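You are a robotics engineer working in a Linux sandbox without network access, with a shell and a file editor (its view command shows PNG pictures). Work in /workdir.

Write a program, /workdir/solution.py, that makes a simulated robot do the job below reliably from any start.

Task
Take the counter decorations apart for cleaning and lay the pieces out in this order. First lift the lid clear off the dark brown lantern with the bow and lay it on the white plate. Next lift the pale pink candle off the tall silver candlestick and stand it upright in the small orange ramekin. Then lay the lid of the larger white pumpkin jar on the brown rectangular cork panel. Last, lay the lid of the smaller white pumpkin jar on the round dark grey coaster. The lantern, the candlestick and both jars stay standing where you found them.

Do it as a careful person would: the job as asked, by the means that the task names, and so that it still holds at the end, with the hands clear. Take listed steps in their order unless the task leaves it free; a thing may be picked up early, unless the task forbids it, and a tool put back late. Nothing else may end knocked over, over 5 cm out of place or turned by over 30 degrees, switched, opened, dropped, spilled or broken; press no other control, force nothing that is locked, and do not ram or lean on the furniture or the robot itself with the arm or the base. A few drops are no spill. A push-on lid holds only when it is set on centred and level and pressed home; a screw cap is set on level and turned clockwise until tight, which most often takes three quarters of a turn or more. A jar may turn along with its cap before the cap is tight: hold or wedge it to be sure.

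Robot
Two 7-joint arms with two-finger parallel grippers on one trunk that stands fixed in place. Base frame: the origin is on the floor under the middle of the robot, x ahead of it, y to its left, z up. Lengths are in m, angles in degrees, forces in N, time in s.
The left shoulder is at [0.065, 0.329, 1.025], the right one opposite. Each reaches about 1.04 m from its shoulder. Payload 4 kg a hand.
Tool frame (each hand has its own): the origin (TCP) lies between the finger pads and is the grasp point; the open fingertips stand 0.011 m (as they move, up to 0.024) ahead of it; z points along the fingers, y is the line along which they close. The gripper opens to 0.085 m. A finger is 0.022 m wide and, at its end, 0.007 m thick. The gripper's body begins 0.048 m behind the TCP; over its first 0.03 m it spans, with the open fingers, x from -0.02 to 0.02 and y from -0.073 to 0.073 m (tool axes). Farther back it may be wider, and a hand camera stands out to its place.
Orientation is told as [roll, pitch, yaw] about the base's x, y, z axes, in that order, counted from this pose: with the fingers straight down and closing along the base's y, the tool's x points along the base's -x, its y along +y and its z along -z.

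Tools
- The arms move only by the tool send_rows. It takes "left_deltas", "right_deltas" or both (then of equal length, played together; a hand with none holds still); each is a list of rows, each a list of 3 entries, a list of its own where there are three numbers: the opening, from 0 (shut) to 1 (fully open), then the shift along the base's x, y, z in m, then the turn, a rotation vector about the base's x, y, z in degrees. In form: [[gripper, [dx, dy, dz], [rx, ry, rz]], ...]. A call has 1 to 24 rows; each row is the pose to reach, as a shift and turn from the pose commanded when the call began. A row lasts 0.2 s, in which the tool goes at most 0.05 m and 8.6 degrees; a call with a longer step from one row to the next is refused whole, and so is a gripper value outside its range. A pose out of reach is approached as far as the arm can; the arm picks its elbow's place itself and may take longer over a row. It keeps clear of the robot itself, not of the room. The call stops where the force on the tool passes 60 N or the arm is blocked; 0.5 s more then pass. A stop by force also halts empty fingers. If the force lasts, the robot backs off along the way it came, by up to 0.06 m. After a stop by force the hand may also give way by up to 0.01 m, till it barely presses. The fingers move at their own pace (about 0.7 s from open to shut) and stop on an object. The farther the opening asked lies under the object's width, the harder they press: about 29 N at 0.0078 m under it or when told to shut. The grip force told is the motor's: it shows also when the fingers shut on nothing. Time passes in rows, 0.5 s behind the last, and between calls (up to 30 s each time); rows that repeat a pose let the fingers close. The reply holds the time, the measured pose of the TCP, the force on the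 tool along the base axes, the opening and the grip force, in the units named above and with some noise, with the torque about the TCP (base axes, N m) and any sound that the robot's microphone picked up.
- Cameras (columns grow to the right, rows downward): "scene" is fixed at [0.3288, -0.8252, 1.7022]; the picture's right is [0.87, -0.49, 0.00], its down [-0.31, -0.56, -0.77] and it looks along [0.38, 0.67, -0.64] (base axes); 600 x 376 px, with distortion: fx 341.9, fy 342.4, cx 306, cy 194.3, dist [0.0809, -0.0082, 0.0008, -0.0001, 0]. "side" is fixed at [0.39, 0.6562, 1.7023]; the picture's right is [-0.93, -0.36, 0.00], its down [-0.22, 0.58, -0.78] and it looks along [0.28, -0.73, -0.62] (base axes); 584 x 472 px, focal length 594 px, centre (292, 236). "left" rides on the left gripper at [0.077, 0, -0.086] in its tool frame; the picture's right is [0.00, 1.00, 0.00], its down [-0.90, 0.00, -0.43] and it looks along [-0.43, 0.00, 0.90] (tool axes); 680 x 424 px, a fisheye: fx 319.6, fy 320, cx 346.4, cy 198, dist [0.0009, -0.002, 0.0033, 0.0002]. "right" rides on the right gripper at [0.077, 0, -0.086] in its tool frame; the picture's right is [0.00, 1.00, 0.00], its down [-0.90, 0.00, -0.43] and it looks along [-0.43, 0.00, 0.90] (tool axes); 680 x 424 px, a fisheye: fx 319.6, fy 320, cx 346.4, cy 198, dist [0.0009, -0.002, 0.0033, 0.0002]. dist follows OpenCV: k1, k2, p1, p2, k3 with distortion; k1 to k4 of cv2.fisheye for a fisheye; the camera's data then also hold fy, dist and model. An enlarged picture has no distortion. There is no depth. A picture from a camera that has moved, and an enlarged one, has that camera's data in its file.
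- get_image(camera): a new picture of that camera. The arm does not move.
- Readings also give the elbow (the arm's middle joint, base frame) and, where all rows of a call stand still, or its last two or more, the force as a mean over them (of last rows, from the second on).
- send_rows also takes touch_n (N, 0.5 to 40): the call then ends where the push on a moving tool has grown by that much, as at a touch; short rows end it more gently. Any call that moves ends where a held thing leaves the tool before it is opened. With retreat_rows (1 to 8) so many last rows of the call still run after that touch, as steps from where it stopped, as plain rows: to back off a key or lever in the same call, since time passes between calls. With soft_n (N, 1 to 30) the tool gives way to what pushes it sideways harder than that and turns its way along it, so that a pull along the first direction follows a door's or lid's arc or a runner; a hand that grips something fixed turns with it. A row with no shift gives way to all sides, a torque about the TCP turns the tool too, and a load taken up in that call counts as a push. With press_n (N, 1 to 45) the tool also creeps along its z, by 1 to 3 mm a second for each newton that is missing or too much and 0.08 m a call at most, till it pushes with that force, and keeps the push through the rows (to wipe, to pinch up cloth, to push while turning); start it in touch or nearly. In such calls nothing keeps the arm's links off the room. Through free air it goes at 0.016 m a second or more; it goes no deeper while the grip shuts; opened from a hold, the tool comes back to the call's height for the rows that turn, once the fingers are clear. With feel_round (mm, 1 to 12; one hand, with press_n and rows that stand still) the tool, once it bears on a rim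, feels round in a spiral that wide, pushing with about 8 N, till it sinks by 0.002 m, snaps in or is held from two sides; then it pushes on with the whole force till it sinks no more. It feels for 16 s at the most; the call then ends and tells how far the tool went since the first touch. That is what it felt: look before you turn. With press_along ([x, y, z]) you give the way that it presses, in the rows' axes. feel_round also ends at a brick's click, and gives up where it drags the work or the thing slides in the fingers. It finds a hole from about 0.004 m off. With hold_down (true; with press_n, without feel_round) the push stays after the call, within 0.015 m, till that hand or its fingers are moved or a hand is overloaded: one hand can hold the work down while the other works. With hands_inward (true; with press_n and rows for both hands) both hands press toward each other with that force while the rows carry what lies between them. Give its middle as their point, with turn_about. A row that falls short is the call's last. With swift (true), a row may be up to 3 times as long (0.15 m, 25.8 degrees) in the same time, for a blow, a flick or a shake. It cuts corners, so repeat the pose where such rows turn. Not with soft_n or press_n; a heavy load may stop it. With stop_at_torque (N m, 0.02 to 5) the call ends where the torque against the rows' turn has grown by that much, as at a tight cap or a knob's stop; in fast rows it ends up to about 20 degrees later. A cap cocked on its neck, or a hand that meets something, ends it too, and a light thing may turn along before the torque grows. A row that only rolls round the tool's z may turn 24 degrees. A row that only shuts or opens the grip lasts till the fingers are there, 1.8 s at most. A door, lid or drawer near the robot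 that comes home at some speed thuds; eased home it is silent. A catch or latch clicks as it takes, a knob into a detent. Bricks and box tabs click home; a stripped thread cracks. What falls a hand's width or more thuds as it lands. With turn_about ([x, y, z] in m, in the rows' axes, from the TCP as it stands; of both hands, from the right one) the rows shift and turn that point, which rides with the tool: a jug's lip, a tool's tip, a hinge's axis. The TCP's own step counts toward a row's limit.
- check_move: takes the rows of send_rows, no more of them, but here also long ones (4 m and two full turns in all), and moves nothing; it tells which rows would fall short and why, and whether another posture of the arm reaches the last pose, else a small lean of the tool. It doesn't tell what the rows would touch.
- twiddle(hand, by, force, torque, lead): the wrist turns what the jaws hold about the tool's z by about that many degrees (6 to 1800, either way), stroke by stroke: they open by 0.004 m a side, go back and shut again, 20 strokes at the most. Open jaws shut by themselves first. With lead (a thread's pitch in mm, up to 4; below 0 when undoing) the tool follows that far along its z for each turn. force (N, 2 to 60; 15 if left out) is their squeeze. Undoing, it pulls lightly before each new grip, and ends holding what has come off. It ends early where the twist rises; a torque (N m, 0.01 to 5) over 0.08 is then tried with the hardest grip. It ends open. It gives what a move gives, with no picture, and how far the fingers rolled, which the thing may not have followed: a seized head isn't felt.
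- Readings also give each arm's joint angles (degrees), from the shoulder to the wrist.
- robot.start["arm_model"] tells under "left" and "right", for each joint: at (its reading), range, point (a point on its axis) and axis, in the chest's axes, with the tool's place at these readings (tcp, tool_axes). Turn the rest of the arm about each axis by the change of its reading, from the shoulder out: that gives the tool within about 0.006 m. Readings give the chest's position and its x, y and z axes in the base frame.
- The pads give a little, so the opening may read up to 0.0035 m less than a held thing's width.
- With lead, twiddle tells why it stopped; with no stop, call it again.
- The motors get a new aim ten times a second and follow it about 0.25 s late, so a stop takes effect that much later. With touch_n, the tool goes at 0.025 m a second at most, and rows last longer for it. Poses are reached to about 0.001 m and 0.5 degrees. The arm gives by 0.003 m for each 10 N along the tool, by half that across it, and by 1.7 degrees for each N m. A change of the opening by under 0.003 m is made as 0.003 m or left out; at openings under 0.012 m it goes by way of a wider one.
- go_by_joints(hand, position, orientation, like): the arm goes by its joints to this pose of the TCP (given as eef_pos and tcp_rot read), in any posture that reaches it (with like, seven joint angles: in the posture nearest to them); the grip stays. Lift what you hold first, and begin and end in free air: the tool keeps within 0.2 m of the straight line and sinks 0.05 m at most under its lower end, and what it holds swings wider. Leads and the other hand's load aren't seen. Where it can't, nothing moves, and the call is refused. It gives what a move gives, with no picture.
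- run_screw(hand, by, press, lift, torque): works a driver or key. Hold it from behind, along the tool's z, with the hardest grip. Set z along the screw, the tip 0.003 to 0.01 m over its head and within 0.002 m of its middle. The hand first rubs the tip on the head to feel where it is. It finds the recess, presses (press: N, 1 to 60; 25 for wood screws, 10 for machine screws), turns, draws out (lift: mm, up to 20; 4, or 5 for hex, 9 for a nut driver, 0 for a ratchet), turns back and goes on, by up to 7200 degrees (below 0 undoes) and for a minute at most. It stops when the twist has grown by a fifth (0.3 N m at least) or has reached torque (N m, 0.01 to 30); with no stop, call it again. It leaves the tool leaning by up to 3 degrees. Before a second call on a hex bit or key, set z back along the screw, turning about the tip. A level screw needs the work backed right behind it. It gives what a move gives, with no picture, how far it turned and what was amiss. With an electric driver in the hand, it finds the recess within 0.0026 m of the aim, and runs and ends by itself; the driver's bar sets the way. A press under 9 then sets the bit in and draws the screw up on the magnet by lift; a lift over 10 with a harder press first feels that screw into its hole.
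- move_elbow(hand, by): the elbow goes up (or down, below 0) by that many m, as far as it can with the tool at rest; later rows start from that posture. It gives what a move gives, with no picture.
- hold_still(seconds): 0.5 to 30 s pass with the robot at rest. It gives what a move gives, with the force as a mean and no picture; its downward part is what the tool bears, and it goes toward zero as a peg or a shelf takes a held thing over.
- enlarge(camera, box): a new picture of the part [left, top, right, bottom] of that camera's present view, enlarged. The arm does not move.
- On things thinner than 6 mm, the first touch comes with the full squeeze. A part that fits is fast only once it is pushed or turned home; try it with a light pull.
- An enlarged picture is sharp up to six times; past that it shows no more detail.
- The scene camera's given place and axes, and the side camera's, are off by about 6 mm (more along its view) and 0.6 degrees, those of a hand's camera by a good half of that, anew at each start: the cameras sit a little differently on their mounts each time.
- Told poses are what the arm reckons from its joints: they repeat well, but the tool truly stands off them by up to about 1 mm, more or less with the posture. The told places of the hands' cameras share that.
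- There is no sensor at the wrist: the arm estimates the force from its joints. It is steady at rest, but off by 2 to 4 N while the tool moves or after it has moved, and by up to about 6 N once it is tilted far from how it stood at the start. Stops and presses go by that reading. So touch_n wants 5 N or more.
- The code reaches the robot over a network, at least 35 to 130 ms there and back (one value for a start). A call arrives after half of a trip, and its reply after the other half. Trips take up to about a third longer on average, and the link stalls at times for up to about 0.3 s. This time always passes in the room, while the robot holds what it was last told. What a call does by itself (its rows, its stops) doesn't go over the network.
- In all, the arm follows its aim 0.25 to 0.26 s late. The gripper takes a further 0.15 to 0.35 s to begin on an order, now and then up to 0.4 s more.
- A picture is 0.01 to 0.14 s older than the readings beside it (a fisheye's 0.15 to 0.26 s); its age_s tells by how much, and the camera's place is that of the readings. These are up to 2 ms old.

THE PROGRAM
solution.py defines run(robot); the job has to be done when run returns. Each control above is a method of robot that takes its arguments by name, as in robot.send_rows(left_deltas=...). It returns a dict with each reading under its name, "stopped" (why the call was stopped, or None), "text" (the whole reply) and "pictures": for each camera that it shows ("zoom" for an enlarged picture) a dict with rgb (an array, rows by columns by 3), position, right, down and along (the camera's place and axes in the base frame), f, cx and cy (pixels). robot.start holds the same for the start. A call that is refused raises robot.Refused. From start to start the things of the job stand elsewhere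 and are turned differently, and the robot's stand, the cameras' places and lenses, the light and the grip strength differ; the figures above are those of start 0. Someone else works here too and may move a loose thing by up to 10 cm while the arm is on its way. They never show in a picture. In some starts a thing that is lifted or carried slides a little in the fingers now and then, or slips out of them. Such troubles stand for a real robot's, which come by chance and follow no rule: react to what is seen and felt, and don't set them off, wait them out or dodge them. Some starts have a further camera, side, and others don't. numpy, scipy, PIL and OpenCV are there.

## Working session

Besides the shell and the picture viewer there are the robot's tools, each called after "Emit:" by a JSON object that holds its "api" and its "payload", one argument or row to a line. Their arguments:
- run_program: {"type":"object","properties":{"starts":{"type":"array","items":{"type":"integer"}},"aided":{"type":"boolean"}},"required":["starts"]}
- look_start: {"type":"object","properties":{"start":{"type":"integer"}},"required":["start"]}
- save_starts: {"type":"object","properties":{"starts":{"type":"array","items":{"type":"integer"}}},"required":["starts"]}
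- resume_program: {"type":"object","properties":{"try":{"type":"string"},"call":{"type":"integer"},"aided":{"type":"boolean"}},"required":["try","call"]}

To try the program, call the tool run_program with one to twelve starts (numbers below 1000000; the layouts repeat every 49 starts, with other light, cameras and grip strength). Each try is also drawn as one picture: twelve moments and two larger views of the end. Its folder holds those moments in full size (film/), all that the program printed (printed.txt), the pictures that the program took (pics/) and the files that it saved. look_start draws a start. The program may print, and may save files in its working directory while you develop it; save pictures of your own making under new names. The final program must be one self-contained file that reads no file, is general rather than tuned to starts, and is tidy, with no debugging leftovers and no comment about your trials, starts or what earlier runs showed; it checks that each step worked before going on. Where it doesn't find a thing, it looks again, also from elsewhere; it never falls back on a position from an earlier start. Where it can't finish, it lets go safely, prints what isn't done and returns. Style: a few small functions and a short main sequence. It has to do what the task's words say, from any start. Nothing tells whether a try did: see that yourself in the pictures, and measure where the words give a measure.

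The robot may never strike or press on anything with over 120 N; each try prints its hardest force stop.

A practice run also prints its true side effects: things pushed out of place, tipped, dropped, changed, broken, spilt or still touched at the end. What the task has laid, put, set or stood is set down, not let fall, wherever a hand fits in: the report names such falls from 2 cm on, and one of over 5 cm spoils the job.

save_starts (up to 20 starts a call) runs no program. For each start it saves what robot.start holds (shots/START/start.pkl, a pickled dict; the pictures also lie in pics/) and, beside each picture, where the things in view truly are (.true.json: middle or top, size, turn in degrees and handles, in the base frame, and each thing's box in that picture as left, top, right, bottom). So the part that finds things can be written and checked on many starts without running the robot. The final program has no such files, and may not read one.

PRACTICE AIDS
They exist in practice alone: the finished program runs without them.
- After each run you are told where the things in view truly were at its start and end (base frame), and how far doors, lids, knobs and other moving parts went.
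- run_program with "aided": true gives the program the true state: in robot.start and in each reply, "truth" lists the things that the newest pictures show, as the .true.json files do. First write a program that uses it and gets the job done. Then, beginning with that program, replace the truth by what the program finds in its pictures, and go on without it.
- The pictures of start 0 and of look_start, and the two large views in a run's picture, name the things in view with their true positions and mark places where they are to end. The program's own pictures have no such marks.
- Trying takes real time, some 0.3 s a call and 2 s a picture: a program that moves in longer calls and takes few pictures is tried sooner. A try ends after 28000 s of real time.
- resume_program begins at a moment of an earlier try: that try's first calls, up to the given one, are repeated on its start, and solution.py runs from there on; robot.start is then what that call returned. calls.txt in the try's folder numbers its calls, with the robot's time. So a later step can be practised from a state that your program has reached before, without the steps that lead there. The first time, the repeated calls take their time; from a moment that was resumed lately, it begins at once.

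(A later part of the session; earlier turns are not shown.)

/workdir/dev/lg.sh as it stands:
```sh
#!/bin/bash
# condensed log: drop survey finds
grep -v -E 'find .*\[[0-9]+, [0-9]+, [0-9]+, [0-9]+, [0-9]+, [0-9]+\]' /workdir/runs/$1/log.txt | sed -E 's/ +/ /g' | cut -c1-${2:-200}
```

Emit:
{"api": "resume_program", "payload": {
  "try": "043_start78",
  "call": 33,
  "aided": true
}}

```text
start 78: the program ran to its end; ended at 338 s after 113 calls; force stops 0; side effects: none; picture: runs/045_start78/film.png
truly, at the start (base frame, m): lantern lid middle [0.62, 0.2, 1.154], turned -90.0 degrees; side plate middle [0.6, -0.02, 0.925], turned -90.0 degrees; mauve cone candle middle [0.62, 0.37, 1.265], turned -90.0 degrees; orange ramekin middle [0.799, 0.268, 0.938], turned -20.0 degrees; large pumpkin jar lid middle [0.88, -0.13, 1.131], turned -90.0 degrees; blistered cork panel middle [0.62, -0.21, 0.922], turned 0.0 degrees; small pumpkin jar lid middle [0.85, -0.345, 1.111], turned -90.0 degrees; slate coaster middle [0.598, -0.405, 0.918], turned -29.0 degrees; silver candlestick middle [0.62, 0.37, 1.065], turned -90.0 degrees; brown candle lantern middle [0.612, 0.2, 1.057], turned -90.0 degrees; sewing basket lid middle [0.629, -0.64, 1.094], turned to -0.0 degrees (shut 0.0, open 100.0); home catalogue middle [0.618, 0.643, 0.991], turned -96.0 degrees; home catalogue middle [0.619, 0.624, 0.952], turned -86.0 degrees; home catalogue middle [0.63, 0.633, 0.979], turned -90.0 degrees; home catalogue middle [0.632, 0.626, 0.967], turned -89.0 degrees; wicker sewing basket middle [0.63, -0.64, 0.997], turned -90.0 degrees
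truly, at the end (base frame, m): lantern lid middle [0.58, -0.022, 0.952], turned -164.0 degrees; side plate middle [0.582, -0.024, 0.925], turned -67.0 degrees; mauve cone candle middle [0.62, 0.37, 1.265], turned -90.0 degrees; orange ramekin middle [0.799, 0.268, 0.938], turned -20.0 degrees; large pumpkin jar lid middle [0.881, -0.13, 1.131], turned -90.0 degrees; blistered cork panel middle [0.62, -0.21, 0.922], turned 0.0 degrees; small pumpkin jar lid middle [0.85, -0.345, 1.111], turned -90.0 degrees; slate coaster middle [0.598, -0.405, 0.918], turned -29.0 degrees; silver candlestick middle [0.62, 0.37, 1.065], turned -90.0 degrees
truly, parts that move: sewing basket lid turns from 0 (shut) to 100 (open) degrees: -0 at the start, -0 to -0 on the way, -0 at the end; baking cabinet top drawer slides from 0 (shut) to 420 (open) mm: 0 at the start, 0 to 0 on the way, 0 at the end
```

```bash
cd /workdir/dev; ./lg.sh 045_start78 210 | grep -v -E 'choose (right|left) \(\)|travel (left|right) \[ 0.3 '
```

```text
 27 15 travel left [ 0.529 0.125 1.252 -15. 29. 0. ] gap 0.030
 30 16 travel left [ 0.566 -0.016 1.064 47.523 47.177 0. ] gap 0.029
 33 18 travel left [ 0.629 -0.024 1.114 -16.654 31.058 0. ] gap 0.047
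 36 18 travel left [ 0.567 -0.1 1.039 15.83 61.785 0. ] gap 0.043
 39 18 lie [ 0.731 -0.0549 0.9578 15.3847 184.8505 0.7075]
 39 18 find lantern lid [9, 10] reach 0.02 ok q 0.62 err [ 3. 0.1 45.8]
 42 20 choose left ['lantern lid', 'plate'] [-0.838 2.46 5. 23.643 -6.285] gap 0.007
 42 22 travel left [ 0.626 -0.1 0.978 -65.254 5. 66.357] gap 0.003
 44 22 MOVED send_rows plate [ 0.6 -0.02 0.915 -90. 0. 0.925] -> [ 0.587 -0.024 0.907 -73. 7. 0.931] L [ 0.66 -0.0876 0.9651 -64.3267 5.7517 66.3941] R [ 0.2995 -0.3299 1.2998 0.4266 60.1002 -0.0997]
 45 22 MOVED send_rows lantern lid [ 0.729 -0.054 0.913 255. 178. 0.938] -> [ 0.731 -0.053 0.907 255. 173. 0.94 ] L [ 0.6596 -0.0874 0.967 -65.3671 5.0453 66.6191] R [ 0.2993 -0.3298 1.2999 0.4266 60.1002 -0.09
 45 22 MOVED send_rows plate [ 0.587 -0.024 0.907 -73. 7. 0.931] -> [ 0.583 -0.024 0.915 -68. 0. 0.925] L [ 0.6596 -0.0874 0.967 -65.3671 5.0453 66.6191] R [ 0.2993 -0.3298 1.2999 0.4266 60.1002 -0.0997]
 46 22 HOLD lantern lid [-0.0095 0.0137 0.0836] tilt 157.0 w 0.0159 0.0224 tcp [ 0.661 -0.0868 0.9964 -65.3544 4.9653 66.2206]
 46 22 choose left ['plate'] [-27.576 20.059 0.016 -0.03 ] gap 0.020
 46 25 travel left [ 0.551 -0.013 1.028 62.424 0. -69.941] minx 0.54 maxz 1.15 gap 0.001
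 46 25 carry 12/5 8/9 6/11 6/13 6/14 7/15 8/15 8/15 8/15 7/14 7/14 6/13 5/12 5/11 4/10 3/9 1/8
 48 25 HOLD lantern lid [-0.0129 0.0145 0.0843] tilt 20.0 w 0.0159 0.0224 tcp [ 0.5511 -0.013 1.0302 62.4253 0.2924 -69.9998]
 50 25 MOVED send_rows plate [ 0.583 -0.024 0.915 -68. 0. 0.925] -> [ 0.583 -0.024 0.909 -68. 4. 0.928] L [ 0.5512 -0.0129 0.9824 62.3921 -0.3087 -71.0997] R [ 0.2995 -0.3299 1.2998 0.4266 60.1002 -0.0997]
 50 25 stopped stopped in row 17 (left hand): the force on the tool changed by as much as was a
 50 25 touch True dz -6.1 w 0.0165
 51 25 MOVED send_rows lantern lid [ 0.62 -0.065 0.924 -82. 17. 0.971] -> [ 0.616 -0.063 0.929 -83. 11. 0.967] L [ 0.5507 -0.0123 0.9817 62.9197 -0.8729 -69.8979] R [ 0.2996 -0.3299 1.2998 0.4266 60.1002 -0.099
 51 25 MOVED send_rows plate [ 0.583 -0.024 0.909 -68. 4. 0.928] -> [ 0.583 -0.024 0.915 -68. 0. 0.925] L [ 0.5507 -0.0123 0.9817 62.9197 -0.8729 -69.8979] R [ 0.2996 -0.3299 1.2998 0.4266 60.1002 -0.0997]
 52 25 MOVED send_rows lantern lid [ 0.616 -0.063 0.929 -83. 11. 0.967] -> [ 0.602 -0.055 0.924 -77. 6. 0.953] L [ 0.5051 0.0107 1.0076 62.0979 0.4257 -45.1992] R [ 0.2996 -0.3299 1.2998 0.4266 60.1002 -0.0997]
 78 39 travel right [ 0.45 0.015 1.068 -15. 45.618 0. ] gap 0.092
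 81 40 travel right [ 0.535 -0.157 1.062 70. 48.098 0. ] gap 0.091
 87 46 choose left ['lantern lid'] [ 0.032 34. ] gap 0.030
 87 47 travel left [ 0.593 -0.052 1.057 0.032 34. 0. ] gap 0.035
 90 47 confirm lantern lid 19 ok q 0.68 err [ 1.9 -1. 4.2]
 92 47 MOVED send_rows lantern lid [ 0.602 -0.055 0.924 -77. 6. 0.953] -> [ 0.603 -0.056 0.927 -75. 3. 0.954] L [ 0.5956 -0.0548 0.9924 -0.2462 33.9026 -0.664 ] R [ 0.3 -0.3296 1.2999 -0.1665 60.1009 0.2492]
 92 47 MOVED send_rows plate [ 0.583 -0.024 0.915 -68. 0. 0.925] -> [ 0.583 -0.024 0.912 -67. 3. 0.927] L [ 0.5956 -0.0548 0.9924 -0.2462 33.9026 -0.664 ] R [ 0.3 -0.3296 1.2999 -0.1665 60.1009 0.2492]
 93 47 HOLD lantern lid [-0.015 0.0004 0.0362] tilt 1.0 w 0.0421 0.0429 tcp [ 0.6163 -0.0531 1.0324 0.2007 33.8033 0.7479]
 93 47 MOVED send_rows plate [ 0.583 -0.024 0.912 -67. 3. 0.927] -> [ 0.582 -0.024 0.915 -67. 0. 0.925] L [ 0.6163 -0.0531 1.0324 0.2007 33.8033 0.7479] R [ 0.3002 -0.3296 1.2998 -0.1665 60.1009 0.2492]
 93 47 choose left ['plate'] [ 0.823 -0.05 0. -0. ] gap 0.013
 93 48 travel left [ 0.576 -0.021 1.031 0.823 33.95 0. ] minx 0.58 maxz 1.06 gap 0.033
 93 48 carry 5/5 4/8 2/8 1/6
 94 49 travel right [ 0.527 -0.226 0.985 74.235 79. 0. ] gap 0.028
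 97 49 watch plate [20] share 1.26 err [-1.2 3.2 0. ]
100 49 stopped stopped in row 13 (left hand): the force on the tool changed by as much as was a
100 49 touch True dz -0.0 w 0.0416
102 50 travel right [ 0.531 -0.203 0.986 74.65 79. 0. ] gap 0.029
105 50 watch lantern lid [21] share 1.88 err [ 1.3 8.1 -1. ]
113 52 END []
```

```bash
cd /workdir/dev; ls; cat mk.sh; wc -l r_*.py; cat r_head.py r_see.py
```

```text
a.txt
b.txt
base.py
cab.py
cal5.pkl
calib.pkl
clean.py
data.py
e1.py
e2.py
e3.py
f3a.txt
f3b.txt
fa.txt
fake.py
fake2.py
fake3.py
fake4.py
fake5.py
fake_all.txt
fb.txt
feas.py
flog_0.txt
flog_1.txt
flog_10.txt
flog_11.txt
flog_12.txt
flog_13.txt
flog_14.txt
flog_15.txt
flog_16.txt
flog_17.txt
flog_18.txt
flog_19.txt
flog_2.txt
flog_20.txt
flog_21.txt
flog_22.txt
flog_23.txt
flog_24.txt
flog_25.txt
flog_26.txt
flog_27.txt
flog_28.txt
flog_29.txt
flog_3.txt
flog_30.txt
flog_31.txt
flog_32.txt
flog_33.txt
flog_34.txt
flog_35.txt
flog_4.txt
flog_5.txt
flog_6.txt
flog_7.txt
flog_8.txt
flog_9.txt
geo.py
kin.py
lg.sh
log.txt
m1.png
m2.png
m3.png
mk.sh
mkres.py
mont.py
mounts.pkl
o.png
o0.png
o1.png
p_aid.py
p_head.py
p_job0.py
p_move.py
probe2.pkl
q_head.py
q_see.py
r_aid.py
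r_head.py
r_job.py
r_move.py
r_see.py
st.py
t1.py
t10.py
t11.py
t12.py
t13.py
t14.py
t15.py
t2.py
t3.py
t4.py
t5.py
t6.py
t7.py
t8.py
t9.py
tab.py
tab.txt
tab2.py
u1.py
u2.py
u3.py
u4.py
u5.py
u6.py
u7.py
u8.py
v1
v1.py
v2
v2.py
v3
v4
vis.py
w0.py
w1.py
w10.py
w11.py
w2.py
w20.py
w21.py
w22.py
w23.py
w24.py
w25.py
w26.py
w27.py
w28.py
w29.py
w3.py
w30.py
w31.py
w32.py
w33.py
w34.py
w4.py
w5.py
w6.py
w7.py
w8.py
w9.py
x_a.py
x_all.py
x_b.py
x_c.py
x_drop.py
x_last.py
x_putback.py
#!/bin/bash
cd /workdir/dev
python3 - "$@" <<'P'
import sys
s='\n\n'.join(open(f).read().rstrip('\n')+'\n' for f in ('r_head.py','r_see.py','r_move.py','r_job.py'))
open('clean.py','w').write(s)
open('/workdir/solution.py','w').write(s+''.join(open(f).read() for f in sys.argv[1:]))
P
   84 r_aid.py
  165 r_head.py
  383 r_job.py
  177 r_move.py
  166 r_see.py
  975 total
"""Take the counter decorations apart and lay the pieces out for cleaning.

The hand cameras survey the counter. For each piece one hand then grips and carries it,
while the other hand's camera watches the place it is to go to. After any trouble the
hands withdraw, survey the counter afresh and go on from what they see.

Lengths are in m, angles in degrees, both in the base frame. A thing's place is
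(x, y, z, heading, lean, toward): the middle of its foot, its turn, and how it leans.
A hand's pose is (x, y, z, heading, tilt, bank): the fingers swing from straight down by
tilt toward heading, with the camera on top, and the hand banks about that heading.
"""
from collections import namedtuple

import cv2
import numpy as np
from scipy.optimize import least_squares
from scipy.spatial.distance import cdist
from scipy.spatial.transform import Rotation

UP = np.array([0.0, 0.0, 1.0])
RANDOM = np.random.default_rng(0)

# A shape is a rectangle with the half sides core, swollen by a profile of (radius, height).
# colour: log brightness, red less green and green less blue, against the white counter.
# least: the fit from which it counts as seen. seat: the height at which a piece rests on it.
# rims: the profile's corners that show as edges. ribs: how many grooves run up its side.
Shape = namedtuple("Shape", "core profile colour least seat rims ribs", defaults=(None, 0, None, (), 0))
ROUND, WHITE, DARK_BROWN = (0, 0), (0.03, 0.01, 0.01), (-1.2, 0.25, 0.05)
COUNTER, COUNTER_DEPTH, COUNTER_THICKNESS = 0.915, 0.61, 0.04
CABINET_UNDERSIDE, CABINET_DEPTH = 1.366, 0.335
THINGS = {
    "cork panel": Shape((0.119, 0.059), [(0, 0), (0, 0.013)], (-0.57, 0.29, 0.34), 0.45, 0.015),
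    "plate": Shape(ROUND, [(0.06, 0), (0.1, 0.02)], WHITE, 0.45, 0.012, (1,)),
    "coaster": Shape(ROUND, [(0.046, 0), (0.048, 0.005)], (-1.1, 0.04, -0.02), 0.5, 0.007, (0, 1)),
    "large jar": Shape(ROUND, [(0.065, 0), (0.099, 0.04), (0.112, 0.09), (0.106, 0.125), (0.094, 0.159), (0.067, 0.185)],
                       WHITE, 0.42, 0.185, (), 14),
    "small jar": Shape(ROUND, [(0.059, 0), (0.085, 0.035), (0.095, 0.078), (0.094, 0.112), (0.078, 0.141), (0.06, 0.165)],
                       WHITE, 0.42, 0.165, (), 14),
    "basket": Shape((0.082, 0.123), [(0, 0), (0, 0.184)], (-1.0, 0.44, 0.2), 0.28),
    "lantern": Shape((0.058, 0.058), [(0, 0), (0, 0.217)], (-1.1, 0.32, 0.13), 0.22, 0.217),
    "green vase": Shape(ROUND, [(0.048, 0), (0.059, 0.03), (0.059, 0.18), (0.048, 0.21), (0.046, 0.225)],
                        (-0.63, -0.12, 0.09), 0.25, None, (0, 4)),
    "yellow vase": Shape(ROUND, [(0.038, 0), (0.055, 0.06), (0.055, 0.15), (0.034, 0.2), (0.035, 0.223)],
                         (-0.5, 0.12, 0.72), 0.25, None, (0, 4)),
    "storage jar": Shape(ROUND, [(0.045, 0), (0.048, 0.14), (0.043, 0.168)], (-0.95, 0.28, 0.15), 0.28, None, (0, 2)),
    "candlestick": Shape(ROUND, [(0.062, 0), (0.061, 0.004), (0.015, 0.035)], (-0.55, 0.04, 0.13), 0.42, 0.3, (0,)),
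    "ramekin": Shape(ROUND, [(0.038, 0), (0.042, 0.046)], (-0.85, 0.52, 0.28), 0.19, 0.004, (0, 1)),
    "lantern lid": Shape((0.059, 0.059), [(0, 0), (0, 0.014)], DARK_BROWN, 0.29),
    "candle": Shape(ROUND, [(0.019, 0), (0.013, 0.05), (0.0075, 0.1)], (-0.27, 0.06, 0.04), 0.43, None, (2,)),
    "large lid": Shape(ROUND, [(0.02, -0.001), (0.066, 0), (0.063, 0.014), (0.013, 0.039)], WHITE, 0.28, None, (1, 2), 14),
    "small lid": Shape(ROUND, [(0.02, -0.001), (0.056, 0), (0.054, 0.013), (0.014, 0.04)], WHITE, 0.28, None, (1, 2), 14),
}
# What stands out from a thing, and how far along the thing's heading.
STEM = Shape(ROUND, [(0.012, 0.03), (0.012, 0.06)])
ROOF = Shape(ROUND, [(0.05, 0.014), (0.02, 0.044)], DARK_BROWN, 0.16, None, (0, 1))
FITTINGS = {
    "lantern": (Shape((0.008, 0.075), [(0, 0.1), (0, 0.285)]), -0.068),
    "lantern lid": (ROOF, 0),
    "candlestick": (Shape(ROUND, [(0.021, 0), (0.021, 0.3)]), 0),
    "basket": (Shape((0.03, 0.07), [(0, 0.18), (0, 0.235)]), 0),
    "large lid": (STEM, 0),
    "small lid": (STEM, 0),
}


class Trouble(Exception):
    """Something did not go as it should."""


# ---------------------------------------------------------------- geometry

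def ahead(heading):
    angle = np.radians(heading)
    return np.stack([np.cos(angle), np.sin(angle), 0 * angle], -1)


def rotations(order, angles):
    return Rotation.from_euler(order, angles.reshape(-1, 3), degrees=True).as_matrix().reshape(*angles.shape, 3)


def place_axes(place):
    """Rows: forward, left and up of one place or of many."""
    return rotations("zyz", place[..., 3:] - place[..., 5:] * (1, 0, 0)).swapaxes(-1, -2)


def tool_axes(pose):
    """Columns: the tool's x, y and z at one pose or at many."""
    return rotations("ZXY", pose[..., [3, 5, 4]] * (1, 1, -1)) * (1, -1, -1)


def shifted(pose, shift):
    return np.concatenate([pose[..., :3] + shift, pose[..., 3:]], -1)


def backed(pose, distance):
    return shifted(pose, -distance * tool_axes(pose)[..., 2])


def bringing(spot, point, heading, tilt, bank=0):
    """The poses at these angles that bring a spot, given in the tool's axes, to a point."""
    pose = np.stack(np.broadcast_arrays(*point.T, heading, tilt, bank), -1)
    return shifted(pose, -tool_axes(pose) @ spot)


def apart(one, other):
    return np.linalg.norm(one[:2] - other[:2])


def grid(middle, reach, spacing):
    """Places on the counter round a point."""
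    x, y = np.meshgrid(*(np.linspace(-r, r, 2 * int(r / spacing) + 3) for r in np.broadcast_to(reach, 2)))
    return np.c_[x.ravel(), y.ravel(), np.zeros((x.size, 4))] + (*middle[:2], COUNTER, 0, 0, 0)


def polyline(corners, steps=4):
    """Evenly spaced points along straight legs; corners is (..., corner, coordinate)."""
    count = corners.shape[-2]
    at = np.linspace(0, count - 1, (count - 1) * steps + 1)
    return np.maximum(1 - np.abs(at[:, None] - np.arange(count)), 0) @ corners


def arc(start, goal, bends, count):
    """Poses along cubic curves from start to goal whose two inner control points are bent aside."""
    t = np.linspace(0, 1, count + 1)[:, None]
    return start + t * (goal - start) + np.hstack([3 * t * (1 - t) ** 2, 3 * t * t * (1 - t)]) @ bends


def extent(shape):
    """A shape's greatest radius and its height."""
    return np.max(shape.profile, 0) + (np.hypot(*shape.core), 0)


def outside(*excesses):
    """Signed distance from a block, given how far points lie beyond each of its faces."""
    excesses = np.stack(np.broadcast_arrays(*excesses))
    return np.linalg.norm(np.maximum(excesses, 0), axis=0) + np.minimum(excesses.max(0), 0)


def core_distance(points, shape, place):
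    return outside(*(np.abs((points - place[:3]) @ place_axes(place)[:2].T) - shape.core).T)


def solid_distance(points, shape, place):
    """Distance of points from a thing, taken as a stack of slabs."""
    (r, z), height = np.array(shape.profile).T, (points - place[:3]) @ place_axes(place)[2:].T
    return outside(core_distance(points, shape, place)[:, None] - np.maximum(r[1:], r[:-1]),
                   np.maximum(z[:-1] - height, height - z[1:])).min(1)


def narrow(cost, samples, spread, low=-np.inf, high=np.inf, count=160, rounds=5):
    """The cheapest point of a random search that closes in on the best of the samples."""
    for k in range(rounds):
        best = samples[np.argsort(cost(samples))[:count // 16]]
        near = RANDOM.normal(best[RANDOM.integers(len(best), size=count)], np.multiply(spread, 0.6 ** k))
        samples = np.vstack([best, np.clip(near, low, high)])
    return best[0]


def minimise(cost, low, high, count=160, rounds=5):
    """The same within a box, whose middle is among the first samples."""
    low, high = np.array(low, float), np.array(high, float)
    samples = np.vstack([(low + high) / 2, RANDOM.uniform(low, high, (2 * count, len(low)))])
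    return narrow(cost, samples, 0.14 * (high - low), low, high, count, rounds)


# ---------------------------------------------------------------- seeing
# Things are found by laying their outlines over the pictures at many places.

CAMERA_IN_HAND = np.array([0.077, 0.0, -0.086])
DARKEST = -1.2  # a dark thing in a shadow counts as no darker than this
PAD, PAD_OFFSET = Shape((0.0118, 0.00275), [(0, -0.0265), (0, 0.011)]), 0.0462


def box_outline(shape, places, eye):
    """Points on a box's edges at many places, their tangents, and which of them the eye can see."""
    (_, low), (_, high) = shape.profile
    half, middle, edges = np.r_[shape.core, (high - low) / 2], (low + high) / 2 * UP, []
    for along, one, two in (np.roll(np.eye(3), k, 0) for k in range(3)):
        count = int(np.clip(16 * (half @ along) / half.max(), 1, 10))
        edges += [(middle + half * (a + b + t * along), along, a, b) for a in (one, -one) for b in (two, -two)
                  for t in (2 * np.arange(count) + 1) / count - 1]
    points, tangents, *faces = (np.array(part) @ place_axes(places) for part in zip(*edges))
    points += places[:, None, :3]
    return points, tangents, np.any([((eye - points) * face).sum(-1) > 0 for face in faces], 0)


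def round_outline(shape, places, eye):
    """The same for a turned shape: its two sides, its ribs and its rims."""
    (r, z), axes = np.array(shape.profile).T, place_axes(places)
    x, y, above = (axes @ (eye - places[:, :3])[..., None]).transpose(1, 0, 2)
    bearing, slopes = np.degrees(np.arctan2(y, x)), np.diff(r) / np.diff(z)
    horizon = np.degrees(np.arccos(np.clip((r[1:] + slopes * (above - z[1:])) / np.hypot(x, y), -1, 1)))
    length, spacing = np.r_[0, np.cumsum(np.hypot(np.diff(r), np.diff(z)))], max(z[-1], 2 * r.max()) / 12
    stations = np.arange(min(spacing, length[-1]) / 2, length[-1], spacing)
    band, parts = np.searchsorted(length, stations) - 1, []
    radius, height = (np.interp(stations, length, column)[:, None] for column in (r, z))
    lines = [(ahead(bearing + side * horizon[:, band]), horizon[:, band] % 180 > 0) for side in (-1, 1)]
    for rib in np.linspace(0, 360, shape.ribs, endpoint=False):
        facing = np.abs((rib - bearing + 180) % 360 - 180) < horizon[:, band] - 6
        lines.append((0.93 * ahead(rib + 0 * facing), facing))
    for out, shown in lines:
        parts.append((out * radius + height * UP, out * slopes[band, None] + UP, shown))
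    for k in shape.rims:
        angle = np.linspace(-180, 180, int(2 * np.pi * r[k] / spacing) + 4, endpoint=False)
        end_faces_eye = (above > z[k]) * (k == len(z) - 1) + (above < z[k]) * (k == 0)
        limit = np.maximum(horizon[:, max(k - 1, 0):k + 1].max(1, keepdims=True), 180 * end_faces_eye)
        out = ahead(bearing + angle)
        parts.append((out * r[k] + z[k] * UP, np.cross(UP, out), np.abs(angle) <= limit))
    points, tangents, shown = (np.concatenate(part, 1) for part in zip(*parts))
    return points @ axes + places[:, None, :3], tangents @ axes, shown


class View:
    """A hand camera's picture, prepared for matching: its edges' directions and its colours."""

    def __init__(self, picture, tcp, frame, mount):
        self.picture, self.tcp, self.frame = picture, tcp, frame
        self.remount(*mount)
        tone = np.log(cv2.GaussianBlur(picture["rgb"].astype(np.float32), (0, 0), 0.9) + 20)
        gy, gx = np.gradient(tone, axis=(0, 1))
        tensor = np.dstack([(gx * gx + gy * gy).sum(2), (gy * gy - gx * gx).sum(2), -2 * (gx * gy).sum(2)])
        tensor = cv2.GaussianBlur(tensor, (0, 0), 0.8)
        self.sharp = tensor[..., 1:] / (0.5 * tensor + cv2.GaussianBlur(tensor, (0, 0), 4) + 1e-4)[..., :1]
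        self.soft = 1.5 * cv2.GaussianBlur(self.sharp, (0, 0), 2)
        counter = self.sample(tone, self.project(grid((0.8, self.eye[1]), (0.3, 0.5), 0.02)[None, :, :3]))[0]
        light = counter.mean(1)
        white = np.median(counter[light >= np.median(light[light > 0])], axis=0)
        self.colour = ((tone - white) @ [[1 / 3, 1, 0], [1 / 3, -1, 1], [1 / 3, 0, -1]]).astype(np.float32)
        self.colour[..., 0] = np.maximum(self.colour[..., 0], DARKEST)

    def remount(self, shift, turn):
        """Correct the camera's told place by a shift and by a turn about the TCP, in the tool's axes."""
        turn = Rotation.from_rotvec(self.frame @ turn).as_matrix()
        self.shift, self.eye = shift, self.tcp + turn @ (self.picture["position"] - self.tcp + self.frame @ shift)
        self.axes = np.array([self.picture[axis] for axis in ("right", "down", "along")]) @ turn.T

    def project(self, points):
        x, y, z = np.moveaxis((points - self.eye) @ self.axes.T, -1, 0)
        r, lens = np.hypot(x, y) + 1e-9, self.picture
        angle = np.arctan2(r, z)
        gain = angle * np.polyval([*lens["dist"][::-1], 1], angle * angle) / r
        return np.stack([lens["cx"] + lens["f"] * gain * x, lens["cy"] + lens["fy"] * gain * y], -1)

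    @staticmethod
    def sample(image, pixels, beyond=0):
        return cv2.remap(image, pixels.astype(np.float32), None, cv2.INTER_LINEAR, borderValue=(beyond,) * 3)

    def edge_fit(self, points, tangents, soft):
        """How well the picture's edges run along the tangents: 0 by chance, about 1 at best."""
        pixels = self.project(points)
        u, v = np.moveaxis(self.project(points + 0.002 * tangents) - pixels, -1, 0)
        a, b = np.moveaxis(self.sample(self.soft if soft else self.sharp, pixels), -1, 0)
        return (a * (u * u - v * v) + b * 2 * u * v) / (u * u + v * v + 1e-9)

    def colour_fit(self, points, colour):
        off = (self.sample(self.colour, self.project(points), beyond=9) - colour) / (0.4, 0.13, 0.13)
        return np.exp(-0.5 * (off ** 2).sum(-1))

    def fit(self, shape, places, soft=False, bonus=0):
        """For each place, how much of a shape's outline shows, with the shape's colour inside it."""
        points, tangents, shown = (box_outline if any(shape.core) else round_outline)(shape, places, self.eye)
        inside = 0.7 * points + 0.3 * points.mean(1, keepdims=True)
        fits = (self.edge_fit(points, tangents, soft) + bonus) * (0.2 + 0.8 * self.colour_fit(inside, shape.colour))
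        return (fits * shown).sum(1) / (shown.sum(1) + 1e-9)


def fit(views, shape, places, soft=False, bonus=0):
    """The mean fit in the better of the views, since the thing may be hidden in some."""
    fits = np.sort([view.fit(shape, places, soft, bonus) for view in views], 0)
    return fits[len(views) // 2 if len(views) > 2 else 0:].mean(0)


def locate(views, shape, places, spacing):
    """The place at or near one of the given ones where a shape fits best, and its fit."""
    period = 360 / shape.ribs if shape.ribs else 0 if not any(shape.core) else 180 / (1 + (shape.core[0] == shape.core[1]))
    spread = np.array([spacing, spacing, 0, 7 * bool(period), 0, 0]) + np.array([0, 0, 0.006, 0, 7, 15]) * bool(places[0, 4])
    if period:
        places = places[np.argsort(-fit(views, shape, places, True, bonus=0.5))[:300]]
        places = np.vstack([places + (0, 0, 0, heading, 0, 0) for heading in np.arange(-period / 2, period / 2, 7)])
    rough = narrow(lambda at: -fit(views, shape, at, True), places, spread / 2, rounds=3)
    place = minimise(lambda at: -sum(view.fit(shape, at) for view in views), rough - 1.5 * spread, rough + 1.5 * spread)
    return place, fit(views, shape, place[None])[0]


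def settle(views, shape, place):
    """Refine a place in height and lean too, since a dropped piece may have come down on an edge."""
    spread = np.array([0.015, 0.015, 0.015, 8, 18, 90])
    return minimise(lambda at: -sum(view.fit(shape, at) for view in views), place - spread, place + spread, 480, 8)


def counter_middle(views):
    """The place of the counter's middle, from the line under its front edge."""
    def cost(places):
        forward, left, _ = place_axes(places[:, None]).transpose(2, 0, 1, 3)
        edge = places[:, None, :3] - COUNTER_DEPTH / 2 * forward - COUNTER_THICKNESS * UP
        return -sum(view.edge_fit(edge + np.linspace(-0.7, 0.7, 40)[:, None] * left, left, True).mean(1) for view in views)
    return minimise(cost, (0.6, 0, COUNTER, -15, 0, 0), (1.1, 0, COUNTER, 15, 0, 0), count=800)


def camera_shift(views):
    """How far a camera sits off its told place, as seen from the pads of the open fingers."""
    def cost(shifts, soft):
        total = 0
        for y in (-PAD_OFFSET, PAD_OFFSET):
            points, tangents, shown = box_outline(PAD, np.c_[(0, y, 0) - shifts, 0 * shifts], CAMERA_IN_HAND)
            for view in views:
                total -= (view.edge_fit(view.tcp + points @ view.frame.T, tangents @ view.frame.T, soft) * shown).mean(1)
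        return total
    rough = minimise(lambda shifts: cost(shifts, True), [-0.01] * 3, [0.01] * 3, count=800)
    return minimise(lambda shifts: cost(shifts, False), rough - 0.002, rough + 0.002)


def camera_turns(cameras, landmarks):
    """The small turns of the cameras that make all their views agree on where the landmarks lie."""
    sightings = []
    for k, (shape, place) in enumerate(landmarks):
        for view in sum(cameras, []):
            seen, quality = locate([view], shape, grid(place, 0.012, 0.006), 0.004)
            if quality > shape.least:
                sightings.append((view, k, view.project(seen[:3])))

    def errors(guess):
        turns, spots = guess[:6].reshape(2, 3), guess[6:].reshape(-1, 2)
        for views, turn in zip(cameras, turns):
            for view in views:
                view.remount(view.shift, turn)
        return np.concatenate([40 * guess[:6]] + [view.project(np.r_[spots[k], COUNTER]) - at for view, k, at in sightings])
    guess = np.concatenate([np.zeros(6)] + [place[:2] for _, place in landmarks])
    return least_squares(errors, guess, loss="soft_l1", f_scale=0.5).x[:6].reshape(2, 3)
```

```bash
cd /workdir/dev; cat r_move.py
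```

```text
# ---------------------------------------------------------------- moving
# Moves are tried out on a model of the arm and of the counter before they are sent.

FINGERS_DOWN = np.diag([-1.0, 1.0, -1.0])
FULL_OPENING = 0.085
ELBOW_UP = [45, -35, 15, 105, 35, 55, -35]
LINK_RADII = [0.05, 0.05, 0.06, 0.065, 0.06, 0.05, 0.05, 0.05, 0.05]  # from mid upper arm to the wrist
HAND_BALLS = [(0, 0, z, 0.039) for z in np.arange(-0.09, -0.25, -0.03)] + [
    (0, 0, -0.275, 0.048), (0, 0, -0.309, 0.052), (-0.04, 0, -0.103, 0.022),
    (0.075, 0, -0.095, 0.021), (0.052, -0.027, -0.148, 0.023), (0.052, 0.027, -0.148, 0.023)]


def room_distance(points, counter, places):
    """Distance of points from the robot's mast, the furniture and the things on the counter."""
    x, y, z = points.T
    from_wall = COUNTER_DEPTH / 2 - (points - counter[:3]) @ ahead(counter[3])
    from_mast = np.hypot(x + 0.05, y)
    known = [place[1] for place in places.values()]
    unexplored = np.minimum(max(known) - y, y - min(known)) + 0.1
    gap = np.min([outside(from_mast - 0.035, z - 1.6), outside(from_mast - 0.12, np.abs(z - 1.55) - 0.05),
                  outside(from_wall - COUNTER_DEPTH, z - COUNTER), from_wall - 0.02,
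                  outside(from_wall - COUNTER_DEPTH, unexplored, z - COUNTER - 0.12),
                  outside(from_wall - CABINET_DEPTH, CABINET_UNDERSIDE - z)], 0)
    solids = [(THINGS[name], place) for name, place in places.items()]
    solids += [(shape, shifted(places[name], offset * ahead(places[name][3])))
               for name, (shape, offset) in FITTINGS.items() if name in places]
    for shape, place in solids:
        radius, top = extent(shape) + (0.12, place[2] + 0.12)
        near = (z < top) & ((x - place[0]) ** 2 + (y - place[1]) ** 2 < radius ** 2)
        gap[near] = np.minimum(gap[near], solid_distance(points[near], shape, place))
    return gap


class Arm:
    """One arm: its readings, its camera, a model of its links, and its moves."""

    def __init__(self, cell, side):
        self.cell, self.side = cell, side
        self.opening, self.mount, self.hold = FULL_OPENING, np.zeros((2, 3)), None
        start = cell.robot.start
        model, chest = start["arm_model"][side], np.array(start["chest axes"])
        self.zero, self.limits = np.radians(model["at"]), np.radians(model["range"])
        self.points = np.array(model["point"] + [model["tcp"]]) @ chest + start["chest position"]
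        self.axes = np.array(model["axis"]) @ chest
        self.tool = (np.array(model["tool_axes"]) @ chest).T

    def read(self, what):
        return np.array(self.cell.readings[f"{self.side}_{what}"])

    @property
    def frame(self):
        return Rotation.from_euler("xyz", self.read("tcp_rot"), degrees=True).as_matrix() @ FINGERS_DOWN

    @property
    def pose(self):
        heading, bank, pitch = Rotation.from_matrix(self.frame * (1, -1, -1)).as_euler("ZXY", degrees=True)
        return np.r_[self.read("eef_pos"), heading, -pitch, bank]

    def look(self):
        """A picture, once the hand has been still for longer than the picture's age."""
        self.cell.call("hold_still", seconds=0.5)
        picture = self.cell.call("get_image", camera=self.side)["pictures"][self.side]
        return View(picture, self.read("eef_pos"), self.frame, self.mount)

    def chain(self, joints):
        """Joint points (with the TCP last), joint axes and tool axes for many postures."""
        turn, points, axes = np.eye(3)[None], [np.tile(self.points[0], (len(joints), 1))], []
        for j, axis in enumerate(self.axes):
            turn = turn @ Rotation.from_rotvec(np.outer(joints[:, j] - self.zero[j], axis)).as_matrix()
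            axes.append(turn @ axis)
            points.append(points[-1] + turn @ (self.points[j + 1] - self.points[j]))
        return np.stack(points, 1), np.stack(axes, 1), turn @ self.tool

    def track(self, joints, poses, steps):
        """Follow poses by the least motion of the joints, as the controller does."""
        wanted = tool_axes(poses)
        for k in range(steps + 1):
            points, axes, tool = self.chain(joints)
            turn = Rotation.from_matrix(wanted @ tool.transpose(0, 2, 1)).as_rotvec()
            error = np.hstack([poses[:, :3] - points[:, 7], 0.3 * turn])
            if k == steps:
                return joints, points, np.linalg.norm(error, axis=1)
            lever = np.concatenate([np.cross(axes, points[:, 7:] - points[:, :7]), 0.3 * axes], 2)
            step = (lever @ np.linalg.solve(lever.transpose(0, 2, 1) @ lever + 2e-4 * np.eye(6), error[..., None]))[..., 0]
            joints = np.clip(joints + step / np.maximum(1, np.abs(step).max(1, keepdims=True) / 0.4), *self.limits.T)

    def balls(self, poses, points):
        """Centres and radii of balls that cover the links, the hand and its load."""
        half = self.opening / 2
        fingers = [(0, side * y, z, r) for side in (-1, 1) for y, z, r in (
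            (half + 0.005, 0.012, 0.012), (half + 0.006, -0.008, 0.012), (half + 0.012, -0.032, 0.021),
            (half / 2 + 0.031, -0.058, 0.02), (0.046, -0.08, 0.02))]
        hand = np.vstack(HAND_BALLS + fingers + (list(self.hold.balls) if self.hold else []))
        links = polyline(points[:, [1, 3, 5]], 6)[:, 3:-1]
        centres = poses[:, None, :3] + hand[:, :3] @ tool_axes(poses).transpose(0, 2, 1)
        return np.hstack([links, centres]), np.r_[LINK_RADII, hand[:, 3]]

    def risk(self, paths, skip=()):
        """For each path a cost for nearness and strain, and its least clearance (below 0 if out of reach)."""
        joints, cost, least = np.tile(np.radians(self.read("joint angles")), (len(paths), 1)), 0, 1
        for poses in arc(self.pose, paths[:, :1], np.zeros((2, 6)), 6).transpose(1, 0, 2)[1:]:
            joints = self.track(joints, poses, 2)[0]
        for poses in paths.transpose(1, 0, 2):
            joints, points, miss = self.track(joints, poses, 3)
            centres, radii = self.balls(poses, points)
            gaps = self.cell.distance(centres, self, skip) - radii
            slack = np.minimum(joints - self.limits[:, 0], self.limits[:, 1] - joints)
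            cost = cost + np.exp(-np.maximum(gaps, -0.03) / 0.008).sum(1) + np.exp(-slack / 0.08).sum(1) + miss * 1000
            least = np.minimum(least, np.where(miss < 0.004, gaps.min(1), -miss))
        return cost, least

    def exposure(self, paths):
        """For each path a cost for carrying a piece far, high, or near the counter's edge."""
        feet = paths[..., :3] + tool_axes(paths) @ self.hold.foot
        inward = COUNTER_DEPTH / 2 + (feet - self.cell.counter[:3]) @ ahead(self.cell.counter[3])
        danger = 25 * (feet[..., 2] - COUNTER) + 30 * np.exp(-inward / 0.05)
        return (danger[:, 1:] * np.linalg.norm(np.diff(feet, axis=1), axis=2)).sum(1)

    def choose(self, legs, ranges, price, skip=()):
        """The parameters within ranges for which legs gives the safest and cheapest move."""
        for _ in range(2):
            best = minimise(lambda params: self.risk(polyline(legs(params)), skip)[0] + price(params), *zip(*ranges))[None]
            if self.risk(polyline(legs(best)), skip)[1][0] > 0:
                return best
        raise Trouble(f"there is no room for the {self.side} hand")

    def travel(self, goal):
        """Go to a pose along a curve that keeps clear of everything known."""
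        start = self.pose
        count = int(np.max(np.abs(goal - start) / (0.02, 0.02, 0.02, 5, 5, 5))) + 6
        most = np.tile([0.25, 0.25, 0.25, 40, 8 if self.hold else 30, 2], 2)
        allowed = min(0, self.risk(start[None, None])[1][0] - 0.002)

        def cost(bends):
            paths = arc(start, goal, bends.reshape(-1, 2, 6), count)
            return self.risk(paths)[0] + 0.3 * ((bends / most) ** 2).sum(1) + (self.exposure(paths) if self.hold else 0)
        for effort in (64, 128, 256):
            bends = np.zeros(12) if cost(np.zeros((1, 12)))[0] < 0.3 else minimise(cost, -most, most, effort, rounds=7)
            path = arc(start, goal, bends.reshape(2, 6), count)
            if self.risk(path[None])[1][0] > allowed:
                return self.follow(path, 0.03)
            most = 1.3 * most
        raise Trouble(f"there is no clear way for the {self.side} arm")

    def follow(self, path, stride, **options):
        """Send a path as rows of that length; tell whether it ended at an asked-for touch."""
        steps = np.diff(path, axis=0)
        work = np.maximum(np.linalg.norm(steps[:, :3], axis=1) / stride, np.abs(steps[:, 3:]).sum(1) / 8)
        work = np.r_[0, np.cumsum(work + 1e-6)]
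        at = np.linspace(0, work[-1], int(work[-1]) + 2)[1:]
        path = np.stack([np.interp(at, work, column) for column in path.T], 1)
        for poses in np.array_split(path, (len(path) + 23) // 24):
            turns = Rotation.from_matrix(tool_axes(poses) @ self.frame.T).as_rotvec(degrees=True)
            stopped = self.send(poses[:, :3] - self.read("eef_pos"), turns, **options)
            if stopped and "touch_n" in options and "blocked" not in stopped:
                return True
            if stopped or np.linalg.norm(self.read("eef_pos") - poses[-1, :3]) > 0.012:
                raise Trouble(f"the {self.side} arm fell short: {stopped or 'out of reach'}")
        return False

    def send(self, shifts, turns, **options):
        rows = [[self.opening / FULL_OPENING, list(map(float, s)), list(map(float, t))] for s, t in zip(shifts, turns)]
        return self.cell.call("send_rows", **{self.side + "_deltas": rows}, **options)["stopped"]

    def go(self, goal, stride=0.02, **options):
        return self.follow(np.array([self.pose, goal]), stride, **options)

    def set_opening(self, opening):
        self.opening = opening
        self.send([(0, 0, 0)], [(0, 0, 0)])

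    def take_posture(self, pose):
        """Go by the joints to a pose in free air, with the elbow up and outward."""
        angles = Rotation.from_matrix(tool_axes(pose) @ FINGERS_DOWN).as_euler("xyz", degrees=True)
        self.cell.call("go_by_joints", hand=self.side, position=pose[:3].tolist(), orientation=angles.tolist(), like=ELBOW_UP)
```

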